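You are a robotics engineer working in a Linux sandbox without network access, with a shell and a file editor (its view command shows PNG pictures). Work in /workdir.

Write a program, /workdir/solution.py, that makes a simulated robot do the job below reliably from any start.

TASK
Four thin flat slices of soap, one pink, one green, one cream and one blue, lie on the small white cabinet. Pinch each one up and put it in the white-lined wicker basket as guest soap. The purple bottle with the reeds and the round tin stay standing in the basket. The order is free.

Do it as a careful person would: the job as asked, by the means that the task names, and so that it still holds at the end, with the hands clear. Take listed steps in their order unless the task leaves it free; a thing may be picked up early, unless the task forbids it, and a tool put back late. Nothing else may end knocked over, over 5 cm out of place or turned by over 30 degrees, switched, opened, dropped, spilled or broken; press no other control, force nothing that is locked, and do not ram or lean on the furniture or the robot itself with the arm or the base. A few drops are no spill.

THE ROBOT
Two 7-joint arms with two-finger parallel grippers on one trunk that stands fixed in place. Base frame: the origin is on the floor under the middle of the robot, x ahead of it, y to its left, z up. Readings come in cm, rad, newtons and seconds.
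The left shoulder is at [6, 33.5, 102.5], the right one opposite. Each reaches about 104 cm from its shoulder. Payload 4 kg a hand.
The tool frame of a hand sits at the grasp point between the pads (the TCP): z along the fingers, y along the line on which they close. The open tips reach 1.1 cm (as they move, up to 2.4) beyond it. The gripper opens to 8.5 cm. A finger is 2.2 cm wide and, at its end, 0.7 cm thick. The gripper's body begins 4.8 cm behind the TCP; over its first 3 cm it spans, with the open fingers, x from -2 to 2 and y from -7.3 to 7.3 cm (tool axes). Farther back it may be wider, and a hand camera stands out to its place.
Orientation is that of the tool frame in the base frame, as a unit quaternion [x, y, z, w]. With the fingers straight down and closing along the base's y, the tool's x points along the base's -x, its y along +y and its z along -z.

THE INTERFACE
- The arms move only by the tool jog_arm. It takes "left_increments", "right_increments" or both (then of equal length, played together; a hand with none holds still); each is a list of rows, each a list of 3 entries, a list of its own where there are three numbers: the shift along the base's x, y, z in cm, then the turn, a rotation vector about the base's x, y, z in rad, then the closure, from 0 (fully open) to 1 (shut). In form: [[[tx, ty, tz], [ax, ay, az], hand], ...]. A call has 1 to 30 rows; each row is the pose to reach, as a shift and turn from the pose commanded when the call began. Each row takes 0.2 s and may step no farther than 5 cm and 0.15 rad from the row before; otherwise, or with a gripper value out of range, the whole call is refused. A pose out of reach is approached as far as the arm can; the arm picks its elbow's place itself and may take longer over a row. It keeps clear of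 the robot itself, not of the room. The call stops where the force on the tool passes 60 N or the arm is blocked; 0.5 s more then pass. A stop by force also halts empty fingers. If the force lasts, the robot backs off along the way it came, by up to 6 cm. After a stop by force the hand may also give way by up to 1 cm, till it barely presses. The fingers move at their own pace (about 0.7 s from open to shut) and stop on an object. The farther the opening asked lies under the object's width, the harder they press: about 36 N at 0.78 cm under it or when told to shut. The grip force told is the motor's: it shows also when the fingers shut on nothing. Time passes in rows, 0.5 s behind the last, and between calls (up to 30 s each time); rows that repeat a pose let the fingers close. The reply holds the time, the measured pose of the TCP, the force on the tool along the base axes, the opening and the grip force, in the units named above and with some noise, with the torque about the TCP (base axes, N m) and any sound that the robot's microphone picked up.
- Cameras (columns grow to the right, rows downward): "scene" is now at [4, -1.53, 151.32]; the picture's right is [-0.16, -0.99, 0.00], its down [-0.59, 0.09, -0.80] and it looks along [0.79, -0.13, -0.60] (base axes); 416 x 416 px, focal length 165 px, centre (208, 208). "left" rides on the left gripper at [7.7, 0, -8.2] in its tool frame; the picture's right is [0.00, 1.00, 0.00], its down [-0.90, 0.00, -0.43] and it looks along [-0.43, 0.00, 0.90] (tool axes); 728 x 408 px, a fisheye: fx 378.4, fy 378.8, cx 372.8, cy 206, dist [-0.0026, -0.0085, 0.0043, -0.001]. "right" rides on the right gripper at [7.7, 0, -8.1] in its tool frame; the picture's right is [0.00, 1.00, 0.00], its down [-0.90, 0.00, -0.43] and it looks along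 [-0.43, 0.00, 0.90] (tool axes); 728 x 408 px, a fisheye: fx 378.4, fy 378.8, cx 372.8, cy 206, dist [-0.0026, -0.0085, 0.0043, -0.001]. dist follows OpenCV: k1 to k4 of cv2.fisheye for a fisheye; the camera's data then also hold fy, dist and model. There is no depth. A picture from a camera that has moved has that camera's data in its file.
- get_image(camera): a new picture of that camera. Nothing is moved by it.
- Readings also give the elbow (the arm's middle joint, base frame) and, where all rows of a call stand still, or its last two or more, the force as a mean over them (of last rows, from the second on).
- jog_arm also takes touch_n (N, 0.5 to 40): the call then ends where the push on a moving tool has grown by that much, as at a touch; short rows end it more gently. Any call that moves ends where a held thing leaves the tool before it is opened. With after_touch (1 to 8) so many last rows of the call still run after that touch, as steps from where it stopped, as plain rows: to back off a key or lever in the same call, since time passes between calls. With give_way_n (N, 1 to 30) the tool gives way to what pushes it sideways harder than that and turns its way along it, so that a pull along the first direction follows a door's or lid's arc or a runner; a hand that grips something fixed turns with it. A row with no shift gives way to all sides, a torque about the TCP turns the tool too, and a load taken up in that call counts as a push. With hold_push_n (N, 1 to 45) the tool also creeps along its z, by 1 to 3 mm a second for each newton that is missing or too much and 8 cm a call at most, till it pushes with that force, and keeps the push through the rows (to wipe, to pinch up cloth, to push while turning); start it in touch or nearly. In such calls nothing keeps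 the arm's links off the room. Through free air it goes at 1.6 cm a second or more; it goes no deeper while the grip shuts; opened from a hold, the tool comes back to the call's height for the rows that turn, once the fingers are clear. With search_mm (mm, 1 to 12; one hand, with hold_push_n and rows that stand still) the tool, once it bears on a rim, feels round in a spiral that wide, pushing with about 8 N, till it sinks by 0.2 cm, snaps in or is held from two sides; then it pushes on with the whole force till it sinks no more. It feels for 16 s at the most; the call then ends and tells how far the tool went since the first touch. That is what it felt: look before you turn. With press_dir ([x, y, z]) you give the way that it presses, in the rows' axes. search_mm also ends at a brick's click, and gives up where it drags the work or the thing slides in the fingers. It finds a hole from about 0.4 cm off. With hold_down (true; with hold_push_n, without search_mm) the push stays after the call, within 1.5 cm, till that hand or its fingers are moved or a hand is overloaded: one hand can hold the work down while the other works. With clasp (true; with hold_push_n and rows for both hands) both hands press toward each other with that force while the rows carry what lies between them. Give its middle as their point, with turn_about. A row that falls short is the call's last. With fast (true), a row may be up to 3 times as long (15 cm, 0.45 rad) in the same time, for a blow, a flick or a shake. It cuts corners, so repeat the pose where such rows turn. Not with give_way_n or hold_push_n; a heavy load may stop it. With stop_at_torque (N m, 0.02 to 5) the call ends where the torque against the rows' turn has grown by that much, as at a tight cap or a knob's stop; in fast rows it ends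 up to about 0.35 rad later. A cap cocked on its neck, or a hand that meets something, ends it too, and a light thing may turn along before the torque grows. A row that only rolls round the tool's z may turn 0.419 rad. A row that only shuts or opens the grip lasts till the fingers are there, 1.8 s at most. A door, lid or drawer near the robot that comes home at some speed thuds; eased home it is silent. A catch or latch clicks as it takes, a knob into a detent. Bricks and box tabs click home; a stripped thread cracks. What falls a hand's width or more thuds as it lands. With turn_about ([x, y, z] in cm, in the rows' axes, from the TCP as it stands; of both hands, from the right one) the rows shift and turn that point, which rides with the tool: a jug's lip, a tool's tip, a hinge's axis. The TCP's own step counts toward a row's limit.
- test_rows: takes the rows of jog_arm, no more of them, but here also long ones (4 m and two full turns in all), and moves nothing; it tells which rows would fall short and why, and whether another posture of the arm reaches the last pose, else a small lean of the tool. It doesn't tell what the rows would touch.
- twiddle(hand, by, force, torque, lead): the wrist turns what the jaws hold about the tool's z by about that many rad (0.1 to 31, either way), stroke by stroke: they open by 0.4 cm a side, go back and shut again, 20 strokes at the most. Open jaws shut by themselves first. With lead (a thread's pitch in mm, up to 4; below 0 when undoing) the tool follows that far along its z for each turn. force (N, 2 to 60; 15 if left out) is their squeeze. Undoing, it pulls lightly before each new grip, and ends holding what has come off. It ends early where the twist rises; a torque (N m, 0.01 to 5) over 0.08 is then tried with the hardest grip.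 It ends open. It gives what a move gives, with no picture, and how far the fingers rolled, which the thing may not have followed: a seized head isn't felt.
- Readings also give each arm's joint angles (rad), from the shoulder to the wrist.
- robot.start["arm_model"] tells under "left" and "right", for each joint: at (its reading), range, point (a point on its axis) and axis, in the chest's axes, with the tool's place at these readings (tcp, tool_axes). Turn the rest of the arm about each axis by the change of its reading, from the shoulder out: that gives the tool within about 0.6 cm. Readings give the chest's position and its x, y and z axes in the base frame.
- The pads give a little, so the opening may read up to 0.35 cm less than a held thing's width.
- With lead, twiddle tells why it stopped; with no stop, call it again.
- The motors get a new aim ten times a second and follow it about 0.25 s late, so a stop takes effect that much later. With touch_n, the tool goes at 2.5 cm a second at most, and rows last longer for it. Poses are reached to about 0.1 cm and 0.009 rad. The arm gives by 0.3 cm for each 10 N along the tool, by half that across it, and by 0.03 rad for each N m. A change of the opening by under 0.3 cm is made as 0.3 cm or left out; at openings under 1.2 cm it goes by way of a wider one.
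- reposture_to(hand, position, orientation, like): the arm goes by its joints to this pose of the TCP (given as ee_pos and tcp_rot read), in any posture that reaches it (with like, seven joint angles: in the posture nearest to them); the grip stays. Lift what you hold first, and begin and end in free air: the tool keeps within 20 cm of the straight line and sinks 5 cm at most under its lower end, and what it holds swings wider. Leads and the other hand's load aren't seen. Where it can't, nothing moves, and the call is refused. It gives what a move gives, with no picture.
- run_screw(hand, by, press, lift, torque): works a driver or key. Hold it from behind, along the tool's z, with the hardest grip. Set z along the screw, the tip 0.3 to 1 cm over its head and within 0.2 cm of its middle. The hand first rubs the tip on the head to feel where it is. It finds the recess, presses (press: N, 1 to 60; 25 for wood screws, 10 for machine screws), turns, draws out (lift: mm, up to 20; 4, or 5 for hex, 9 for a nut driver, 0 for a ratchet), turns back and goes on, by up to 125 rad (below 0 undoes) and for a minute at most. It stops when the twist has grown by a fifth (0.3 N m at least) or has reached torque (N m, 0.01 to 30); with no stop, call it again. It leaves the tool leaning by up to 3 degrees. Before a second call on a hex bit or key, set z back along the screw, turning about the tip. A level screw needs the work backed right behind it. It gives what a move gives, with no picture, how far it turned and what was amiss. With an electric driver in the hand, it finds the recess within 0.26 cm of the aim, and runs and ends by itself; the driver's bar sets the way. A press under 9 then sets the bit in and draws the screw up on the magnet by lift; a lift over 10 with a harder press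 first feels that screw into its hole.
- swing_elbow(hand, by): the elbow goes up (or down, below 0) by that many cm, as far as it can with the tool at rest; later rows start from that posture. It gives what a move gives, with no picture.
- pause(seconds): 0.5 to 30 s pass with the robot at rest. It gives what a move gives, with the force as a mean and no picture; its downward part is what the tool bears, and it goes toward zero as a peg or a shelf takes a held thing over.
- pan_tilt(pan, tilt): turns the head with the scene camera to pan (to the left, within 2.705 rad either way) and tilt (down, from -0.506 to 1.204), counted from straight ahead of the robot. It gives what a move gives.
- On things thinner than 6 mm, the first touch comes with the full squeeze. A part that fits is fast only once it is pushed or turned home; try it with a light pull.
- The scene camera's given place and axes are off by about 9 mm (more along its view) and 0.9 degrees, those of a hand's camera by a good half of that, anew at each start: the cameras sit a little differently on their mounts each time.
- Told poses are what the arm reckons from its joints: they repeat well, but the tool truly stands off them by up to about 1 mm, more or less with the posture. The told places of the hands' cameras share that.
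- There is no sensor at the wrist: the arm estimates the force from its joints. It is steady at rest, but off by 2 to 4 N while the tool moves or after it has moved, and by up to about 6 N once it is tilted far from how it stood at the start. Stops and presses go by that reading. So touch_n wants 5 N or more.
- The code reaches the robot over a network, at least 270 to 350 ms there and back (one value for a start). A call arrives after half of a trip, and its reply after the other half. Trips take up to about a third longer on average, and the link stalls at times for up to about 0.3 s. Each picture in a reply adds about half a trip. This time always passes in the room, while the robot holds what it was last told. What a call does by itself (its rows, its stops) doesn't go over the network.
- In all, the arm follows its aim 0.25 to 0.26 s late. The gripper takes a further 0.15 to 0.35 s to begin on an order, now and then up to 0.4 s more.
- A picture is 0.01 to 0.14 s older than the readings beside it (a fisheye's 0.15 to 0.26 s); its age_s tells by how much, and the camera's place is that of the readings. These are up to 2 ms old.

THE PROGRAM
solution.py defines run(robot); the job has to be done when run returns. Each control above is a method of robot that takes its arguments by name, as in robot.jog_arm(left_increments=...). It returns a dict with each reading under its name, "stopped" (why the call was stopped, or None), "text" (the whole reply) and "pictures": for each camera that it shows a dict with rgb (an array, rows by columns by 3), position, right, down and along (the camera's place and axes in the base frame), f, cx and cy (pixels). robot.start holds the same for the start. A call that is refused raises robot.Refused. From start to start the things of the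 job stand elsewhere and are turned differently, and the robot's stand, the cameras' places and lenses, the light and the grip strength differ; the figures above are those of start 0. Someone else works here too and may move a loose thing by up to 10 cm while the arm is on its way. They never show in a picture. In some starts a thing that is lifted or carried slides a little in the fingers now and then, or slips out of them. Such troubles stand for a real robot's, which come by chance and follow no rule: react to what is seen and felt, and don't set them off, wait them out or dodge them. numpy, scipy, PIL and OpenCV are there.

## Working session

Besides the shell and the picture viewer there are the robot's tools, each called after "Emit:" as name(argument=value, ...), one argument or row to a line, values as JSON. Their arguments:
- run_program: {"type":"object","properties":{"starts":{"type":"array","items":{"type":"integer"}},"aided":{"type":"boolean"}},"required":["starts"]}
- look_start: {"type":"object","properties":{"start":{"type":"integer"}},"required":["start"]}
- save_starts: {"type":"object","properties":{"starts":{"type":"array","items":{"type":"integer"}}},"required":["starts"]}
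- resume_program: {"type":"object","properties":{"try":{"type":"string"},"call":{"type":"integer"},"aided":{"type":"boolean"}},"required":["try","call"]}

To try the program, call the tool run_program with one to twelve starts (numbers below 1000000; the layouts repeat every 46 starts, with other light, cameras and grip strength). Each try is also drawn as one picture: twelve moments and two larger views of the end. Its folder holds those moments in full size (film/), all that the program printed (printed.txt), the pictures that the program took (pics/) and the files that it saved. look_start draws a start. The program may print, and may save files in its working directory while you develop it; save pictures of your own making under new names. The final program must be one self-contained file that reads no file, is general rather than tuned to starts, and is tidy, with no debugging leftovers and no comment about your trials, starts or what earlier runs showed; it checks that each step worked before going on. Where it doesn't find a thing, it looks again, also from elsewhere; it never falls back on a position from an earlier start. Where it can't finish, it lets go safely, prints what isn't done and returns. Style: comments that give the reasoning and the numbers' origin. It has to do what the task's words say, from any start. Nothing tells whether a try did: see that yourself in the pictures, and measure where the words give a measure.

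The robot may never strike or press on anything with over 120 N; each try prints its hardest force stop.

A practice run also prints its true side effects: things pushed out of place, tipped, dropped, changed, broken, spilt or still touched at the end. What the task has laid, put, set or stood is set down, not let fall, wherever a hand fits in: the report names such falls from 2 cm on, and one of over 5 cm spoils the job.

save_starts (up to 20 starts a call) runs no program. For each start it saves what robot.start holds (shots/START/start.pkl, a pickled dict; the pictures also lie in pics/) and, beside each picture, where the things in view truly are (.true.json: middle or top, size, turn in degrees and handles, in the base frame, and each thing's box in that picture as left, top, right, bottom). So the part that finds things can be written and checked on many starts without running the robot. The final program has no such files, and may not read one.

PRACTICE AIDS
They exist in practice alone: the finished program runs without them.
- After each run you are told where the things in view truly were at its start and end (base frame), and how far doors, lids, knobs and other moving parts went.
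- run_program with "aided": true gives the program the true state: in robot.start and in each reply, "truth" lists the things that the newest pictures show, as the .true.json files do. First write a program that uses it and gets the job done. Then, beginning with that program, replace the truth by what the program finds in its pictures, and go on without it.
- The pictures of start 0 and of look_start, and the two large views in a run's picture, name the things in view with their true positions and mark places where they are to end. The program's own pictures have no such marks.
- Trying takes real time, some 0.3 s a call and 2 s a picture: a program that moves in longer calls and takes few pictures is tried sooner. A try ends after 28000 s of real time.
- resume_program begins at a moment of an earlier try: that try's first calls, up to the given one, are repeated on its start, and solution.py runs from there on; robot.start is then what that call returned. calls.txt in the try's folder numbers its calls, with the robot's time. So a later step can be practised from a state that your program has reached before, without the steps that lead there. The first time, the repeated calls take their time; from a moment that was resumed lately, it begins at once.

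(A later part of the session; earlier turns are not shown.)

View /workdir/pics/m.png

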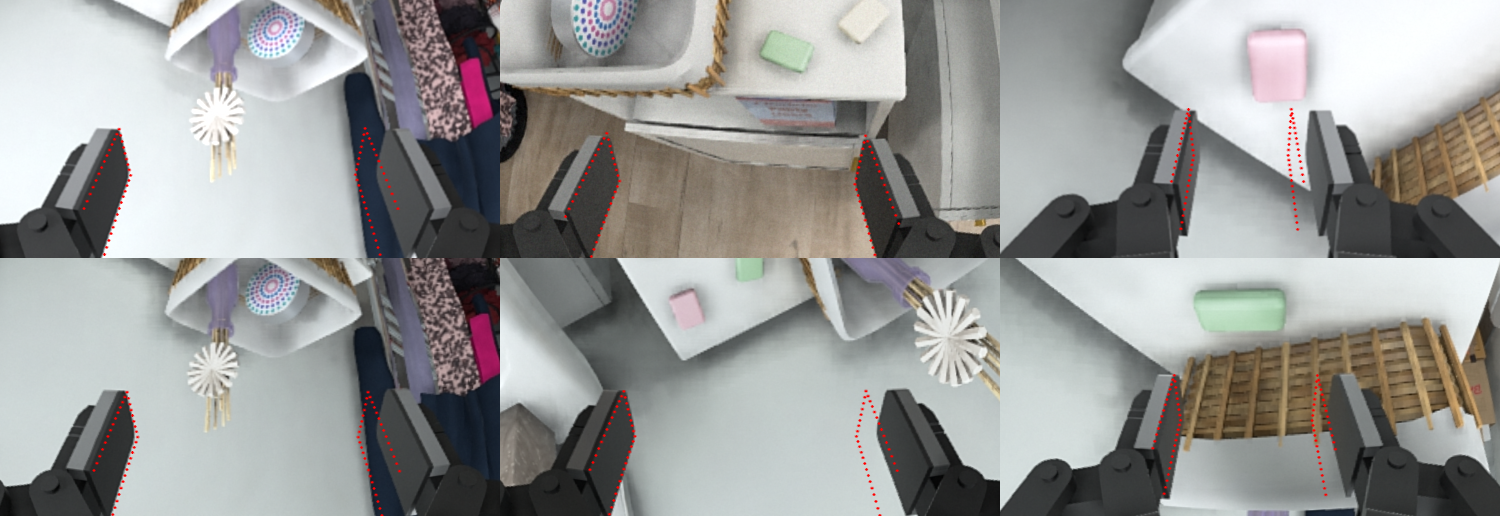

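```bash
cd /workdir/dev && wc -l src/*.py && cat src/10_head.py src/20_model.py
```

```text
  124 src/10_head.py
  313 src/20_model.py
  225 src/30_plan.py
  120 src/40_view.py
  268 src/50_find.py
  311 src/60_job.py
 1361 total
"""Pinch four slices of soap off the cabinet and lay them in the wicker basket.

The hand cameras find the cabinet's top, the basket, the tin, the bottle and the
slices. Every pose is then planned against a model of these things and of the
hand: the basket is barely wider than the hand and slides under about 2 N, which
is less than the arm can feel, so only geometry can keep the hand off it.

Lengths are in cm, angles in rad, and places in the base frame. A "spot" is
(x, y, yaw) of a thing that stands or lies level.
"""
from collections import Counter, namedtuple
from functools import lru_cache

import cv2
import numpy as np
from scipy.optimize import minimize
from scipy.spatial.transform import Rotation

# Sizes of the furniture and of the things. Where they stand is found anew each time.
TOP_Z = 78.2                      # height of the cabinet's top
TOP_HALF = (10.15, 19.3)          # its half depth (towards the wall) and half width
BASKET_HALF = (8.5, 10.0)         # outside; the short way points towards the wall
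BASKET_INSIDE = (8.0, 9.5)
FLOOR_Z = TOP_Z + 0.5             # the basket's floor
RIM_Z = TOP_Z + 8.8
TIN_RADIUS, TIN_HALF = 4.4, 1.4   # the tin stands on its edge
TIN_Z = FLOOR_Z + 4.2             # height of its axis
BOTTLE_RADIUS = 2.2
REEDS_Z = TOP_Z + 24.5            # where the reeds end
FLOWER_RADIUS = 3.8               # the flower among them, about the bottle's axis
FLOWER_Z, FLOWER_HALF = TOP_Z + 16.9, 3.4
SLICE = np.array([4.0, 2.6, 1.0])
COLOURS = ("pink", "green", "cream", "blue")

OPEN = 8.5                        # widest opening of a gripper
DOWN = np.diag([-1.0, 1.0, -1.0])  # tool axes with the fingers straight down
UP = np.array([0.0, 0.0, 1.0])
SQUARE = np.array([(1, 1, 0), (1, -1, 0), (-1, -1, 0), (-1, 1, 0), (1, 1, 0)], float)
CAMERA_AT = np.array([7.7, 0.0, -8.1])   # a hand camera in the tool frame ...
CAMERA_AXES = np.array([[0.0, 1.0, 0.0], [-0.9026, 0.0, -0.4305],
                        [-0.4305, 0.0, 0.9026]]).T  # ... and its right, down and along


class Trouble(Exception):
    """A step could not be planned or did not work."""


# --------------------------------------------------------------------------- geometry

def wrap(angle, period=2 * np.pi):
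    return (angle + period / 2) % period - period / 2


def over(value, limit=0.0):
    """By how much a value exceeds a limit; zero where it does not."""
    return np.maximum(value - limit, 0.0)


def dot(a, b):
    return (a * b).sum(-1)


def length(vectors):
    return np.sqrt(dot(vectors, vectors))


def unit(vectors):
    return vectors / (length(vectors)[..., None] + 1e-12)


def local(points, spot):
    """The x and y of points in the frame of a spot."""
    x, y = points[..., 0] - spot[0], points[..., 1] - spot[1]
    c, s = np.cos(spot[2]), np.sin(spot[2])
    return c * x + s * y, c * y - s * x


def put(shape, spots):
    """Points (m, 3) given in a thing's frame, for the thing at spots (..., 3): (..., m, 3)."""
    shape, spots = np.asarray(shape, float), np.asarray(spots, float)[..., None, :]
    c, s = np.cos(spots[..., 2]), np.sin(spots[..., 2])
    x = spots[..., 0] + c * shape[..., 0] - s * shape[..., 1]
    y = spots[..., 1] + s * shape[..., 0] + c * shape[..., 1]
    return np.stack([x, y, np.broadcast_to(shape[..., 2], x.shape)], -1)


def both(a, b):
    """Signed distance to a solid bounded at right angles by two surfaces at distances a, b."""
    return np.sqrt(over(a) ** 2 + over(b) ** 2) + np.minimum(np.maximum(a, b), 0.0)


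def off_rectangle(points, spot, half):
    """Signed level distance from a rectangle."""
    x, y = local(points, spot)
    return both(abs(x) - half[0], abs(y) - half[1])


def grid(*axes):
    return np.stack(np.meshgrid(*axes, indexing="ij"), -1).reshape(-1, len(axes)).astype(float)


def polyline(corners, spacing):
    corners = np.array(corners, float)
    return np.vstack([np.linspace(a, b, int(np.ceil(length(b - a) / spacing)), endpoint=False)
                      for a, b in zip(corners, corners[1:])] + [corners[-1:]])


def evolve(cost, low, high, seeds=None, draws=400, rounds=16):
    """Differential evolution in a box. cost takes (n, k) values; gives (best, its cost)."""
    random = np.random.default_rng(0)
    low, high = np.array(low, float), np.array(high, float)
    values = random.uniform(low, high, (draws, len(low)))
    if seeds is not None:
        values = np.vstack([values, np.clip(seeds, low, high)])
    costs = np.concatenate([cost(values[i:i + 500]) for i in range(0, len(values), 500)])
    for _ in range(rounds):
        keep = np.argsort(costs)[:24]
        values, costs = values[keep], costs[keep]
        a, b, c = (values[random.integers(0, n, 120)] for n in (8, 24, 24))
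        new = np.clip(a + random.uniform(0.3, 1.1, (120, 1)) * (b - c), low, high)
        values, costs = np.vstack([values, new]), np.concatenate([costs, cost(new)])
    return values[costs.argmin()], float(costs.min())


# --------------------------------------------------------------------------- hand and room
# A "pose" of a hand is six numbers: the TCP, the lean of the fingers from straight down
# (a level rotation vector) and the spin about them. The spin is not wrapped, so a straight
# line between two poses never turns the last joint across its stop.

POSE_SCALE = np.array([1, 1, 1, 15, 15, 8])   # about the cm that the hand's far parts move by each


def axes_of(poses):
    flat = poses.reshape(-1, 6)
    turn = (Rotation.from_rotvec(flat[:, 3:] * (1, 1, 0))
            * Rotation.from_rotvec(flat[:, 3:] * (0, 0, 1)))
    return (turn.as_matrix() @ DOWN).reshape(poses.shape[:-1] + (3, 3))


def tilted(yaw, roll, pitch):
    """Tool axes. Pitch turns about the closing line; roll lifts one finger over the other."""
    return Rotation.from_euler("ZXY", np.stack([yaw, roll, pitch], -1)).as_matrix() @ DOWN


def carried(shape, poses):
    """Points (m, 3) of the tool frame, for the tool at poses (..., 6): (..., m, 3)."""
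    return shape @ np.swapaxes(axes_of(poses), -1, -2) + poses[..., None, :3]


def shifted(poses, shift):
    return np.concatenate([poses[..., :3] + shift, poses[..., 3:]], -1)


def link(gap):
    """Sideways and forward extent of a finger's 5.71 cm parallel link (a Robotiq 2F-85)."""
    side = 3.76 - (OPEN - gap) / 2
    return side, np.sqrt(5.71 ** 2 - side ** 2)


def tip_reach(gap):
    """How far the tips lie beyond the TCP: 1.1 cm when open, 2.5 cm when nearly shut."""
    return link(gap)[1] - 3.2


@lru_cache(maxsize=None)
def hand_points(gap):
    """Points on the hand's surface in the tool frame, close together on the fingers."""
    side, forward = link(gap)
    tip, pad = tip_reach(gap), gap / 2
    swing = np.arctan2(*link(OPEN)) - np.arctan2(side, forward) - 0.13
    pivot = np.array([3.06, -8.3])
    knuckle = pivot + 3.18 * np.array([np.cos(swing), np.sin(swing)])
    joint = pivot + (side, forward)
    outlines = [  # half thickness in x and outline in (y, z)
        (1.1, [(pad, tip - 3.75), (pad, tip), (pad + 0.7, tip), (pad + 0.7, tip - 3.75)]),
        (0.8, [(pad + 0.8, tip), (pad + 1.3, tip - 0.6), (pad + 1.4, tip - 3.0),
               joint + (0.3, 0.6)]),                                  # back of the finger
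        (1.35, [joint + (0.3, 0.6), joint + (0.65, 0), knuckle + (0.65, 0),
                knuckle - (0, 0.65)]),                                # outer link
        (1.95, [(side + 0.7, forward - 7.7), (side + 1.3, forward - 7.1),
                (side + 1.9, forward - 7.7), (1.9, -7.7)]),           # inner link
        (2.0, [(0, -4.8), (2.3, -5.2), (4.2, -8.2), (3.6, -9.8)])]    # palm
    parts = []
    for half, corners in outlines:
        y, z = polyline(corners, 0.8).T
        parts += [np.c_[np.full(len(y), x), sign * y, z] for x in (-half, half) for sign in (-1, 1)]
    turn = np.linspace(0, 2 * np.pi, 16, endpoint=False)
    for z in (-9.8, -12, -15, -18, -21, -24, -28, -32):               # flange and wrist
        radius = np.interp(-z, (20, 28), (3.7, 4.8))
        parts.append(np.c_[radius * np.cos(turn), radius * np.sin(turn), np.full(16, z)])
    parts.append(grid((-5.4, -4.2, -3), (-2, -0.7, 0.7, 2), (-12, -8)))        # box on the back
    parts.append(grid((4, 6.8), np.linspace(-4.6, 4.6, 5), (-15.7, -13.5)))    # bar on the wrist
    parts.append(grid((-1.6, 0, 1.6), (-1.3, 0, 1.3), (-2.7, 0)) @ CAMERA_AXES.T + CAMERA_AT)
    return np.vstack(parts)


SLICE_POINTS = grid(np.linspace(-0.5, 0.5, 5), (-0.5, 0, 0.5), (-0.5, 0.5)) * SLICE
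Load = namedtuple("Load", "colour width points")   # a held slice; its points in the tool frame


class Room:
    """What is known of the things: spots of the top, basket, tin and bottle, and the slices."""

    def __init__(self):
        self.top = self.basket = self.tin = self.bottle = None
        self.slices = {}   # colour: x, y, yaw and the height of what it lies on

    def in_basket(self, colour):
        return (colour in self.slices
                and off_rectangle(self.slices[colour], self.basket, BASKET_INSIDE) < 0)

    def move_basket(self, spot):
        """The slices in the basket go along with it; those outside have to be found anew."""
        self.slices = {colour: np.r_[put([(*local(old, self.basket), 0)], spot)[0, :2],
                                     old[2] + spot[2] - self.basket[2], old[3]]
                       for colour, old in self.slices.items() if self.in_basket(colour)}
        self.basket = spot

    def ground(self, points, margin, but=()):
        """Height of the top, of the basket's floor or of the slices in it, under points."""
        height = np.where(off_rectangle(points, self.basket, BASKET_HALF) < 0, FLOOR_Z, TOP_Z)
        for colour, spot in self.slices.items():
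            if colour not in but and self.in_basket(colour):
                on = off_rectangle(points, spot, SLICE / 2) < margin
                height = np.where(on, np.maximum(height, spot[3] + SLICE[2]), height)
        return height

    def settle(self, spots, but=()):
        """Spots (n, 3) of a slice, with the height of what it would lie on added."""
        return np.c_[spots, self.ground(put(0.6 * SLICE_POINTS[::2], spots), 0.0, but).max(1)]

    def off_tin(self, points):
        x, y = local(points, self.tin)
        return both(np.hypot(x, over(points[..., 2], TIN_Z)) - TIN_RADIUS, abs(y) - TIN_HALF)

    def off_bottle(self, points):
        radius, z = length(points[..., :2] - self.bottle[:2]), points[..., 2]
        return np.minimum(both(radius - BOTTLE_RADIUS, z - REEDS_Z),
                          both(radius - FLOWER_RADIUS, abs(z - FLOWER_Z) - FLOWER_HALF))

    def off_slices(self, points, but=None):
        distance = np.full(points.shape[:-1], 50.0)
        for colour, spot in self.slices.items():
            if colour != but:
                distance = np.minimum(distance, both(off_rectangle(points, spot, SLICE / 2),
                                                     points[..., 2] - spot[3] - SLICE[2]))
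        return distance

    def off_top(self, points):
        if self.top is None:
            return points[..., 2] - TOP_Z
        return both(off_rectangle(points, self.top, TOP_HALF), points[..., 2] - TOP_Z)

    def clearance(self, points, inside=False):
        """Distance from all that stands up. With inside, the basket's hollow is the only
        free space under its rim; otherwise the basket counts as a solid block."""
        z = points[..., 2]
        if self.tin is None:   # the basket's contents are not known: the reeds may be anywhere
            things = [both(off_rectangle(points, self.basket, BASKET_HALF), z - REEDS_Z), z - RIM_Z]
        elif inside:
            # A graze of the lining does no harm, while the tin may tip: pass nearer the lining.
            lining = both(-off_rectangle(points, self.basket, BASKET_INSIDE), z - RIM_Z)
            things = [lining + 0.45, self.off_tin(points), self.off_bottle(points)]
        else:
            things = [both(off_rectangle(points, self.basket, BASKET_HALF), z - RIM_Z - 0.2),
                      self.off_bottle(points)]
        # The wall is right behind the cabinet. The washbasin begins 8 cm to its right, with
        # toothbrushes on its back ledge, and clothes, 32 cm deep, hang from 26 cm to its left.
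        x, y = local(points, self.basket if self.top is None else self.top)
        wall = (BASKET_HALF[0] - 1.0 if self.top is None else TOP_HALF[0] + 0.3) - x
        clothes = both(TOP_HALF[1] + 26 - y, wall - 32)
        basin = both(y + TOP_HALF[1] + 8, z - TOP_Z - 5)
        brushes = both(both(y + TOP_HALF[1] + 10, -x), z - TOP_Z - 25)
        return np.minimum.reduce([*things, wall, clothes, basin, brushes])


class Arm:
    """One arm: what it can reach, and its moves."""

    def __init__(self, robot, name):
        self.robot, self.name = robot, name
        self.side = 1 if name == "left" else -1
        model = robot.start["arm_model"][name]
        joints = np.array(model["point"] + [model["tcp"]])
        self.shoulder = joints[1] + robot.start["chest position"]
        self.upper, self.fore, self.hand = length(np.diff(joints[[1, 3, 5, 7]], axis=0))
        self.reply = robot.start
        self.opening = self.gap   # the opening last asked for
        self.load = None          # the slice between the fingers
        self.rest = None          # the pose in which it waits while the other arm works
        self.keep_off = np.full((1, 3), 500.0)   # points along the other arm, where that rests
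        # The told TCP and the told camera differ by a small fixed shift. Things are measured
        # by the camera, so the TCP's readings are brought into line with it.
        self.bias = np.zeros(3)
        camera = robot.start["pictures"][name]["position"]
        self.bias = np.clip(camera - carried(CAMERA_AT[None], self.pose)[0], -0.3, 0.3)

    def reading(self, key):
        return self.reply[f"{self.name}_{key}"]

    @property
    def gap(self):
        return float(self.reading("finger_gap"))

    @property
    def pose(self):
        axes = Rotation.from_quat(self.reading("tcp_rot")).as_matrix()
        place = np.array(self.reading("ee_pos")) + self.bias
        return self.poses_for(place[None], axes[None], self.reading("joint angles")[6])[0]

    def poses_for(self, places, axes, last_joint=0.0):
        """Poses from TCPs and tool axes, with the spin that has the last joint nearest a value."""
        fingers = axes[:, :, 2]
        lean = unit(np.cross(-UP, fingers)) * np.arccos(np.clip(-fingers[:, 2:], -1, 1))
        rest = Rotation.from_rotvec(-lean).as_matrix() @ axes @ DOWN
        poses = np.c_[places, lean[:, :2], np.arctan2(rest[:, 1, 0], rest[:, 0, 0])]
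        turns = np.round((self.posture(poses)[2] - last_joint) / (2 * np.pi))
        poses[:, 5] += self.side * 2 * np.pi * turns
        return poses

    def posture(self, poses):
        """Wrist, elbow and the last joint's angle, with the elbow on top."""
        axes = axes_of(poses)
        fingers, closing = axes[..., 2], axes[..., 1]
        wrist = poses[..., :3] - self.hand * fingers
        way = unit(wrist - self.shoulder)
        span = np.clip(length(wrist - self.shoulder), 25, self.upper + self.fore)[..., None]
        out = (span ** 2 + self.upper ** 2 - self.fore ** 2) / (2 * span)
        elbow = (self.shoulder + out * way
                 + np.sqrt(over(self.upper ** 2 - out ** 2)) * unit(UP - way * way[..., 2:]))
        hinge = unit(np.cross(wrist - elbow, fingers))
        twist = np.arctan2(dot(np.cross(closing, hinge), fingers), dot(closing, hinge))
        rough = poses[..., 5] - np.arctan2(way[..., 1], way[..., 0])
        return wrist, elbow, np.pi - self.side * (rough + wrap(twist - rough))

    def elbow_angle(self, poses):
        span = length(poses[..., :3] - self.hand * axes_of(poses)[..., 2] - self.shoulder)
        cosine = (span ** 2 - self.upper ** 2 - self.fore ** 2) / (2 * self.upper * self.fore)
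        return np.arccos(np.clip(cosine, -1, 1))

    def strain(self, poses, room):
        """Zero where the arm takes the poses with ease; else about the cm that are lacking."""
        wrist, elbow, last = self.posture(poses)
        span, ahead = length(wrist - self.shoulder), unit((wrist - self.shoulder) * (1, 1, 0))
        forearm, fingers = unit(wrist - elbow), unit(poses[..., :3] - wrist)
        bend = np.arccos(dot(forearm, fingers))
        nod = dot(np.cross(forearm, fingers), np.cross(UP, ahead))
        bones = np.stack([wrist + share * (elbow - wrist) for share in (0, 0.3, 0.6)])
        apart = length(np.stack([*bones, poses[..., :3]])[..., None, :] - self.keep_off)
        # A straight elbow, a straight wrist or an upright upper arm would let the joints beside
        # them spin round. The wrist's stops lie at 2.04 and 3.05 rad.
        spare = self.upper + self.fore - span
        return (over(0.4 - spare) + 0.06 * over(1.2 - spare) + 10 * over(0.3 - nod)
                + 0.5 * over(5 - dot(elbow - self.shoulder, ahead))
                + over(30 - span) + 10 * (over(bend, 1.9) + over(abs(last), 2.75))
                + over(7 - room.clearance(bones).min(0)) + over(20 - apart.min((0, -1))))

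    def shape(self):
        """Points of the hand as it now is, with what it holds."""
        points = hand_points(round(float(np.clip(self.gap, 0, OPEN)), 1))
        return points if self.load is None else np.vstack([points, self.load.points])

    def rows(self, poses):
        now = self.pose
        turns = Rotation.from_matrix(axes_of(poses) @ axes_of(now).T).as_rotvec()
        closure = float(np.clip(1 - self.opening / OPEN, 0, 1))
        return {f"{self.name}_increments": [[(pose - now)[:3].tolist(), turn.tolist(), closure]
                                            for pose, turn in zip(poses, turns)]}

    def jog(self, poses, **options):
        """One call of jog_arm, with a row for each pose; tells why it stopped early, if it did."""
        self.reply = self.robot.jog_arm(**self.rows(poses), **options)
        return self.reply["stopped"]

    def check_reach(self, poses):
        """An arm that falls short leaves the planned way, so ask first. The plans have the
        elbow on top; where it has sunk to one side, raising it brings the poses into reach."""
        for _ in range(3):
            if "short" not in self.robot.test_rows(**self.rows(poses))["text"]:
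                return
            self.reply = self.robot.swing_elbow(hand=self.name, by=5)
        raise Trouble(f"a pose is out of the {self.name} arm's reach")

    def move(self, *corners, step=2.5):
        """Go through poses in straight lines, about step cm a row, easing in and out."""
        path = polyline([self.pose, *corners], 0.1)
        moves = np.diff(path, axis=0)
        turn = length(moves[:, 3:5]) + abs(moves[:, 5])
        # A nearly straight elbow has to swing fast for a small move; it gets the time for that.
        swing = abs(np.diff(self.elbow_angle(path)))
        needs = np.max([length(moves[:, :3]) / step, turn / 0.12, swing / (0.04 * step)], 0)
        marks = np.r_[0, np.cumsum(needs)]
        count = int(np.ceil(marks[-1])) + 2
        pace = np.minimum(np.minimum(np.arange(count), np.arange(count)[::-1]) + 1, 3)
        at = np.cumsum(pace) / pace.sum() * marks[-1]
        rows = np.stack([np.interp(at, marks, column) for column in path.T], -1)
        for part in np.array_split(rows, int(np.ceil(count / 24))):   # under half a turn a call
            self.check_reach(part)
            stopped = self.jog(part)
            self.check_load()
            if stopped or length((self.pose - part[-1]) * POSE_SCALE) > 1.5:
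                raise Trouble(f"the {self.name} hand did not arrive: {stopped or 'it fell short'}")

    def withdraw(self, *corners):
        """Back out of a narrow place slowly, and all the way even if the load is lost."""
        try:
            self.move(*corners, step=1.0)
        except Trouble:
            self.move(corners[-1], step=1.0)
            raise

    def check_load(self):
        """Fingers that have lost their slice close by the 0.8 cm that they were pressing in."""
        if self.load and self.reply["stopped"]:
            self.grip(self.opening)   # a stop comes before they have had the time for that
        if self.load and self.gap < self.load.width - 0.5:
            colour, self.load = self.load.colour, None
            raise Trouble(f"the {colour} slice slipped out of the fingers")

    def feel(self, goal, beyond):
        """Approach a pose at which the hand or its load should touch down, and go on by up to
        beyond cm till it does. Tells how far over the pose the hand has stopped."""
        ends = np.array([shifted(goal, 1.0 * UP), shifted(goal, -beyond * UP)])
        self.check_reach(ends)
        # The force reads up to 4 N off in motion. The last centimetre goes straight down, so
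        # that nothing is shoved aside, and so slowly that the lag adds only about 4 N.
        for end, step, force in zip(ends, (0.35, 0.1), (8, 6)):
            count = int(np.clip(np.ceil(length(end[:3] - self.pose[:3]) / step), 1, 30))
            if self.jog(np.linspace(self.pose, end, count + 1)[1:], touch_n=force):
                break
        return self.pose[2] - goal[2]

    def grip(self, opening):
        self.opening = opening
        self.jog(np.repeat(self.pose[None], 3, 0))
```

```bash
cd /workdir/dev && cat src/30_plan.py src/40_view.py
```

```text
# --------------------------------------------------------------------------- planning

def crowding(clearance, wanted):
    """Cost of a clearance under the wanted one; steep under 0.3 cm, the error of measuring."""
    return over(wanted - clearance) ** 2 + 10 * over(0.3 - clearance)


def plan_path(arm, room, goal):
    """Poses along a short, free way from the hand's pose to a goal."""
    start, shape = arm.pose, arm.shape()
    cells = np.round(shape / np.where(shape[:, 2:] > 0, 1.5, 3))
    sparse = shape[np.unique(cells, axis=0, return_index=True)[1]]
    ends = np.array([start, goal])

    def free(points):
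        return np.minimum(room.clearance(points), room.off_top(points) - SLICE[2])

    def penalty(poses):
        total = (length(over(3.0 - free(carried(sparse, poses))) ** 2)
                 + 3 * arm.strain(poses, room))
        if arm.load is not None:   # carry low and over the top, not over the floor
            load = carried(arm.load.points.mean(0)[None], poses)[..., 0, :]
            total += (0.05 * over(off_rectangle(load, room.top, TOP_HALF), -4) ** 2
                      + 0.02 * (load[..., 2] - TOP_Z))
        return total

    def band(values):
        """Cost and gradient of the way as an elastic band that the things push away."""
        poses = values.reshape(-1, 6) / POSE_SCALE
        probes = penalty(poses[:, None] + 0.02 * np.eye(7, 6) / POSE_SCALE)
        legs = np.diff(np.vstack([start, poses, goal]), axis=0) * POSE_SCALE
        slope = (probes[:, :6] - probes[:, 6:]) / 0.02 - 0.6 * np.diff(legs, axis=0)
        return probes[:, 6].sum() + 0.3 * (legs ** 2).sum(), slope.ravel()

    def sound(way, margin):
        """Whether a way keeps the margin, except close to an end that has less itself."""
        poses = polyline(np.vstack([start, way]) * POSE_SCALE, 0.7) / POSE_SCALE
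        away = length(poses[:, None, :3] - ends[:, :3])
        wanted = (free(carried(shape, ends)).min(1) - 0.2 + 0.15 * over(away, 3)).min(1)
        return ((free(carried(shape, poses)).min(1) > np.minimum(wanted, margin)).all()
                and arm.strain(poses, room).max() < 0.5 + arm.strain(ends, room).max())

    if (arm.load is None or length(goal[:3] - start[:3]) < 4) and sound(ends[1:], 2.5):
        return ends[1:]
    # First guesses rise and draw back towards the robot, which clears the rim and the reeds.
    back = unit((arm.shoulder - goal[:3]) * (1, 1, 0))
    share = np.linspace(0, 1, 14 + int(length((goal - start) * POSE_SCALE) / 3))[1:-1, None]
    guesses = np.array([start + share * (goal - start) + np.sin(np.pi * share) ** 0.6
                        * np.r_[far * back + high * UP, lean * np.cross(UP, back)[:2], 0]
                        for far, high, lean in grid(range(0, 25, 6), range(0, 21, 5), (0, 0.3))])
    for guess in guesses[np.argsort(penalty(guesses).sum(1))[[0, 3, 9]]]:
        values = minimize(band, (guess * POSE_SCALE).ravel(), jac=True, method="L-BFGS-B",
                          options={"maxfun": 80}).x
        way = np.vstack([values.reshape(-1, 6) / POSE_SCALE, goal])
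        if sound(way, 0.8):
            return way
    raise Trouble(f"no free way for the {arm.name} hand")


def plan_view(arm, room, eye, targets):
    """A pose with the camera near eye and the targets in the picture, clear of the fingers."""
    shape, now = arm.shape()[::3], arm.pose

    def poses_for(values):   # the camera's place, the lean and the spin
        return shifted(values, -axes_of(values) @ CAMERA_AT)

    def cost(values):
        poses = poses_for(values)
        rays = unit(targets - values[:, None, :3]) @ (axes_of(poses) @ CAMERA_AXES)
        # The fingers cover the picture from 0.12 rad under its middle, so aim 0.18 rad over it.
        aim = ((rays - (0, -0.18, 0.98)) ** 2 * (0.2, 1, 1)).sum(2).mean(1)
        return (0.02 * length(values[:, :3] - eye) ** 2 + 100 * aim + 10 * arm.strain(poses, room)
                + 3 * over(3 - room.clearance(carried(shape, poses)).min(1)) ** 2
                + 0.05 * abs(values[:, 5] - now[5]))

    spin = arm.side * np.pi + np.arctan2(*(targets.mean(0) - arm.shoulder)[1::-1])
    middle, wide = np.r_[eye, 0, 0, spin], np.array([20, 20, 10, 0.8, 0.8, 2.8])
    values, best = evolve(cost, middle - wide, middle + wide, draws=2000, rounds=40)
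    return poses_for(values[None])[0], best


class Pinch:
    """The best way for one arm to pinch a slice that lies on the top."""

    def __init__(self, arm, room, colour, spot, quarters=range(4)):
        self.arm, self.room, self.colour, self.spot = arm, room, colour, spot
        self.middle = np.r_[spot[:2], spot[3] + SLICE[2] / 2]
        # Values: the pads' skew to the slice, roll, pitch and shift along the gripped sides.
        # The arm reaches far only with leaning fingers. Pitch does no harm, but a roll of
        # 0.14 rad already lifts one tip by half the slice's thickness.
        wide = np.array([0.3, 0.14, 1.0, 0.6])
        found = {q: evolve(lambda values: self.costs(values, q), -wide, wide, draws=150, rounds=8)
                 for q in quarters}
        self.quarter = min(found, key=lambda q: found[q][1])
        values, self.cost = found[self.quarter]
        self.width, self.opening = self.sizes(self.quarter)
        self.pose, self.hover = (poses[0] for poses in self.poses(values[None], self.quarter))

    @staticmethod
    def sizes(quarter):
        """Even quarter turns grip across the slice, odd ones end to end; 0.6 cm play a side."""
        width = float(SLICE[1 - quarter % 2])
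        return width, width + 1.2

    def poses(self, values, quarter):
        """Poses with the open tips on the top, and poses 5 cm back to look from."""
        skew, roll, pitch, shift = values.T
        opening, yaw = self.sizes(quarter)[1], self.spot[2] + quarter * np.pi / 2
        axes = tilted(yaw + skew, roll, pitch)
        # Of a leaning pad only the lower corner is beside the slice: centre that on it.
        corner = -0.6 * np.clip(axes[:, 2, 0] / 0.6, -1, 1)
        places = (self.middle + shift[:, None] * (np.cos(yaw), np.sin(yaw), 0)
                  - corner[:, None] * axes[:, :, 0] - (tip_reach(opening) - 0.4) * axes[:, :, 2])
        tips = grid((-1.1, 1.1), (-opening / 2 - 0.7, opening / 2 + 0.7), (tip_reach(opening),))
        places[:, 2] = self.spot[3] - (axes[:, 2] @ tips.T).min(1)
        poses = self.arm.poses_for(places, axes)
        return poses, shifted(poses, 1.0 * UP - 4.0 * axes[:, :, 2])

    def costs(self, values, quarter):
        room, (width, opening) = self.room, self.sizes(quarter)
        skew, roll, pitch, shift = values.T
        poses, hovers = self.poses(values, quarter)
        shape = hand_points(opening)
        points, tips = carried(shape, poses), shape[:, 2] > 0
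        above = (points + (hovers - poses)[:, None, :3])[:, ::2]
        eyes = carried(CAMERA_AT[None], hovers)
        sight = self.middle + np.linspace(0.2, 0.9, 6)[:, None] * (eyes - self.middle)
        return (2 * crowding(room.clearance(points).min(1), 1.3)
                + crowding(room.clearance(above).min(1), 1.8)
                + crowding(room.off_top(points[:, shape[:, 2] < -2]).min(1) - SLICE[2], 1.0)
                + crowding(room.off_slices(points[:, tips], self.colour).min(1) + 0.15, 0.8)
                + 10 * (self.arm.strain(shifted(poses, UP), room) + self.arm.strain(hovers, room))
                + 0.4 * np.minimum(over(1.8 - room.clearance(sight).min(1)), 2.5)
                + 15 * skew ** 2 + 8 * ((width + 0.7) * roll) ** 2 + 0.6 * pitch ** 2
                + (0.5 + quarter % 2) * shift ** 2 + 0.35 * (quarter % 2))


class SetDown:
    """The best way for an arm to lay its load down: in the basket, or at a spot of the top."""

    def __init__(self, arm, room, load, spot=None):
        self.arm, self.room, self.inside = arm, room, spot is None
        self.middle, self.spin = load.points.mean(0), arm.pose[5]
        self.opening = round(load.width + 0.6, 1)   # enough to let go; more would widen the hand
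        self.shape = np.vstack([hand_points(self.opening), load.points])
        self.low = self.shape[self.shape[:, 2] > 1.0]
        self.turn = 0.0 if load.width < SLICE[0] else np.pi / 2   # slice's yaw less the hand's
        # Values: the slice's place in the basket's frame, and the hand's yaw, roll and pitch.
        if self.inside:
            # The hand is 13 cm wide and 4 cm thick. It fits only with its flat side to the tin,
            # on the side away from the bottle; there is room for three slices in a row.
            side = np.sign(local(room.tin, room.basket)[1] - local(room.bottle, room.basket)[1])
            yaws = room.tin[2] + np.array([-0.5, 0.5]) * np.pi
            middles = grid((-2.0, 1.0, 4.0), (5.0 * side,), yaws, (0,), (0,))
            # It leans so that its widest part, 11 cm up, is midway between the walls.
            middles[:, 3] = -middles[:, 0] / 11 * np.sin(middles[:, 2] - room.basket[2])
            wide = (1.6, 2.2, 0.5, 0.3, 0.3)
        else:
            (x, y), yaws = local(spot, room.basket), spot[2] - self.turn + np.array([0, np.pi])
            middles, wide = grid((x,), (y,), yaws, (0,), (0,)), (0, 0, 0, 0.3, 1.0)
        effort = dict(draws=400, rounds=14) if self.inside else dict(draws=100, rounds=3)
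        values, self.cost = min((evolve(self.costs, middle - wide, middle + wide, **effort)
                                 for middle in middles), key=lambda found: found[1])
        self.pose, self.hover, self.spot = (result[0] for result in self.poses(values[None]))

    def poses(self, values):
        """Poses at the first touch, poses above that, and where the slice comes to lie."""
        room, axes = self.room, tilted(*values[:, 2:].T)
        middles = put(values[:, :3] * (1, 1, 0), room.basket) + TOP_Z * UP
        poses = self.arm.poses_for(middles - axes @ self.middle, axes)
        low = carried(self.low, poses)
        touch = (room.ground(low, 0.0) - low[..., 2]).max(1, keepdims=True)
        poses = shifted(poses, touch * UP)
        # The hand tapers and the walls are upright, so any way out between straight up and
        # back along the fingers is free. Halfway between them costs the least reach.
        way = UP - axes[:, :, 2]
        rise = (RIM_Z + 2 if self.inside else TOP_Z + 2.5) - touch - low[..., 2:].min(1)
        return (poses, shifted(poses, rise * way / way[:, 2:]),
                room.settle(np.c_[middles[:, :2], values[:, 2] + self.turn]))

    def costs(self, values):
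        room = self.room
        poses, hovers, spots = self.poses(values)
        points = carried(self.shape, poses)
        fall = carried(self.middle[None], poses)[:, 0, 2] - spots[:, 3] - SLICE[2] / 2
        cost = (4 * crowding(room.clearance(points, self.inside).min(1), 1.3)
                + 10 * (self.arm.strain(shifted(poses, UP), room) + self.arm.strain(hovers, room))
                + 0.2 * fall ** 2 + 5 * over(fall, 1.5) + 0.2 * values[:, 3] ** 2)
        if self.arm.load is not None:   # a short turn keeps the slice in the air less long
            cost += 0.1 * abs(poses[:, 5] - self.spin)
        if not self.inside:
            body = room.off_top(points[:, self.shape[:, 2] < -2]).min(1) - SLICE[2]
            return cost + crowding(body, 1.0) + fall ** 2
        rise = (hovers - poses)[:, None, :3]
        halfway, above = (points[:, ::2] + share * rise for share in (0.5, 1))
        lying = put(SLICE_POINTS[::2], spots) + (spots[:, 3, None, None] + SLICE[2]) * UP
        # On the floor is best; failing that, squarely on another slice, so that it lies flat.
        # The far end is filled first: a leaning hand has its lower finger on the near side.
        pile = spots[:, 3] - FLOOR_Z
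        uneven = (abs(room.ground(lying, 0.3) - spots[:, 3:]) > 0.1).mean(1)
        return (cost + crowding(room.off_bottle(halfway).min(1), 1.5)
                + crowding(room.clearance(above).min(1), 1.5)
                + crowding(room.clearance(lying, inside=True).min(1), 1.0)
                + 0.8 * pile + 0.6 * pile ** 2 + 3 * uneven + 0.25 * (5.0 - values[:, 0]))


def plan_relay(giver, taker, room):
    """Where one hand can lay its load on the top, so that a hand takes it well from there."""
    places = put(grid(np.linspace(-1, 1, 7) * (TOP_HALF[0] - 3),
                      np.linspace(-1, 1, 14) * (TOP_HALF[1] - 3), (TOP_Z,)), room.top)
    places = places[(room.clearance(places) > 3.5) & (room.off_slices(places) > 3.5)]
    options = []
    for place in sorted(places, key=lambda point: length(point - taker.shoulder))[:6]:
        # A slice that points at the taker's shoulder lets its fingers lean without roll.
        towards = np.arctan2(*(place - taker.shoulder)[1::-1])
        for yaw in towards + taker.side * np.array([0.0, 0.45]):
            spot = np.r_[place[:2], yaw, TOP_Z]
            down = SetDown(giver, room, giver.load, spot)
            pinch = Pinch(taker, room, giver.load.colour, spot, (0, 2))
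            options.append((down.cost + pinch.cost, down))
    if not options:
        raise Trouble("no room on the top to lay a slice down")
    return min(options, key=lambda option: option[0])[1]


# --------------------------------------------------------------------------- pictures

def edges(spacing, *lines):
    """Pairs of near points (m, 2, 3) along polylines: a place on an edge and its direction."""
    pairs = []
    for line in lines:
        points = polyline(line, spacing)
        middles = (points[1:] + points[:-1]) / 2
        pairs.append(np.stack([middles, middles + 0.05 * unit(np.diff(points, axis=0))], 1))
    return np.vstack(pairs)


def put_edges(pairs, spots):
    points = put(pairs.reshape(-1, 3), spots)
    return points.reshape(points.shape[:-2] + pairs.shape)


class View:
    """A picture with its camera. Colours are logarithmic (lightness, redness, yellowness),
    so that their differences hardly depend on the exposure or on the colour cast."""

    def __init__(self, picture, gap=None):
        self.picture, self.gap = picture, gap
        self.mount(np.zeros(6))
        red, green, blue = np.moveaxis(np.log(picture["rgb"].astype(np.float32) + 12), -1, 0)
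        self.colours = np.dstack([(red + green + blue) / 3, red - green, (red + green) / 2 - blue])
        self.blurred = {}

    def mount(self, error):
        """Correct the told camera by its mount's error: a shift and a turn in its own axes."""
        told = np.stack([self.picture[key] for key in ("right", "down", "along")], 1)
        turn = Rotation.from_rotvec(error[3:]).as_matrix()
        self.eye, self.axes = self.picture["position"] + told @ error[:3], told @ turn
        self.uncovered = np.ones(self.picture["rgb"].shape[:2], np.float32)
        if self.gap is not None:
            hand = hand_points(round(float(np.clip(self.gap, 0.1, OPEN)), 1))
            tip = hand[:, 2].max()
            for side, front, back in ((-1, 0, 3.8), (1, 0, 3.8), (-1, 3.5, 7), (1, 3.5, 7)):
                part = hand[(side * hand[:, 1] > 0) & (abs(2 * (tip - hand[:, 2]) - front - back)
                                                       <= back - front + 0.01)]
                pixels = self.lens(((part - CAMERA_AT) @ CAMERA_AXES - error[:3]) @ turn)
                cv2.fillConvexPoly(self.uncovered, cv2.convexHull(pixels.astype(np.int32)), 0)
        self.uncovered = cv2.erode(self.uncovered, np.ones((9, 9)), borderValue=0)

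    def lens(self, rays):
        """Pixels of directions given in the camera's axes."""
        picture = self.picture
        if "dist" in picture:
            sideways = np.hypot(rays[..., 0], rays[..., 1]) + 1e-9
            angle = np.minimum(np.arctan2(sideways, rays[..., 2]), 1.5)
            scale = angle * np.polyval([*picture["dist"][::-1], 1], angle ** 2) / sideways
        else:
            scale = 1 / np.maximum(rays[..., 2], 1e-3)
        focal = (picture["f"], picture.get("fy", picture["f"]))
        return rays[..., :2] * scale[..., None] * focal + (picture["cx"] - 0.5, picture["cy"] - 0.5)

    def pixels(self, points):
        return self.lens((points - self.eye) @ self.axes)

    def mask(self, points):
        """1 where a convex solid through the points lies in the picture, else 0."""
        hull = cv2.convexHull(np.round(self.pixels(points)).astype(np.int32))
        return cv2.fillConvexPoly(np.zeros_like(self.uncovered), hull, 1)

    @staticmethod
    def read(image, pixels):
        rows = np.clip(pixels, -99, 9999).reshape(-1, pixels.shape[-2], 2).astype(np.float32)
        values = cv2.remap(image, rows, None, cv2.INTER_LINEAR, borderMode=cv2.BORDER_REPLICATE)
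        return values.reshape(pixels.shape[:-1] + image.shape[2:])

    def shows(self, pixels):
        """1 in the picture, 0 outside it and behind the hand's own fingers."""
        return self.read(self.uncovered, pixels)

    def colour(self, pixels, blur=1.0):
        if blur not in self.blurred:
            self.blurred[blur] = cv2.GaussianBlur(self.colours, (0, 0), blur)
        return self.read(self.blurred[blur], pixels)

    def across(self, pairs, blur=1.0):
        """The step in colour across edges given as pairs of pixels (..., m, 2, 2)."""
        normal = 1.2 * blur * unit(pairs[..., 1, :] - pairs[..., 0, :])[..., ::-1] * (1, -1)
        return (self.colour(pairs[..., 0, :] + normal, blur)
                - self.colour(pairs[..., 0, :] - normal, blur))

    def edge(self, pairs, blur=1.2, step=0.08):
        """The step in colour across edges, with a length of 0 to 1 for how sharp it is. Smooth
        shading, whose step grows with the blur, gives 0. The length saturates, so that one harsh
        edge cannot outweigh many faint ones."""
        fine, coarse = (self.across(pairs, size) * (1, 2, 2) for size in (blur, 2 * blur))
        return unit(fine) * np.tanh(over(2 * length(fine) - length(coarse)) / step)[..., None]


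def find_mount(views):
    """The error of a hand camera's mount, from the outline of its own open fingers."""
    turn = np.radians(np.arange(5, 76, 14))
    finger = edges(0.2, [(1.09, 4.91, 0.3), (1.09, 4.91, 0.85)],      # the pad's outer side,
                   [(1.09, 4.8, 0.92), (1.09, 4.35, 0.92)],           # its rounded end,
                   [(0.9, 4.25, 1.2), (-0.7, 4.25, 1.2)],
                   [(-1.04, 4.25, 0.6), (-1.04, 4.25, -2.2)],         # its far side,
                   [(0.75, 5.56, -2.4), (0.75, 5.56, -1.2)],          # the finger's back
                   np.c_[np.full(6, 1.19), 5.03 + 0.58 * np.cos(turn), 0.58 * np.sin(turn) - 3.22])
    reverse = np.stack([finger[:, 0], 2 * finger[:, 0] - finger[:, 1]], 1)
    rays = (np.vstack([reverse, finger * (1, -1, 1)]).reshape(-1, 3) - CAMERA_AT) @ CAMERA_AXES
    usual = np.array([0.3, 0.3, 0.55, 0.0055, 0.0055, 0.0055])   # the stated spread of the mounts

    def cost(errors, blur):
        seen = (rays - errors[:, None, :3]) @ Rotation.from_rotvec(errors[:, 3:]).as_matrix()
        pairs = views[0].lens(seen).reshape(len(errors), -1, 2, 2)
        darker = [np.tanh(view.across(pairs, blur)[..., 0] / 0.6).mean(1) for view in views]
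        return 0.002 * ((errors / usual) ** 2).sum(1) - np.mean(darker, 0)

    error = np.zeros(6)
    for blur, wide in ((4.0, (3.5, 3.5, 3.5, 0, 0, 0)), (2.0, (0.8, 0.8, 0.8, 2, 2, 2)),
                       (1.0, (0.4, 0.4, 0.3, 2, 2, 2))):
        error, _ = evolve(lambda errors: cost(errors, blur), error - usual * wide,
                            error + usual * wide, error[None], draws=1500, rounds=30)
    return error
```

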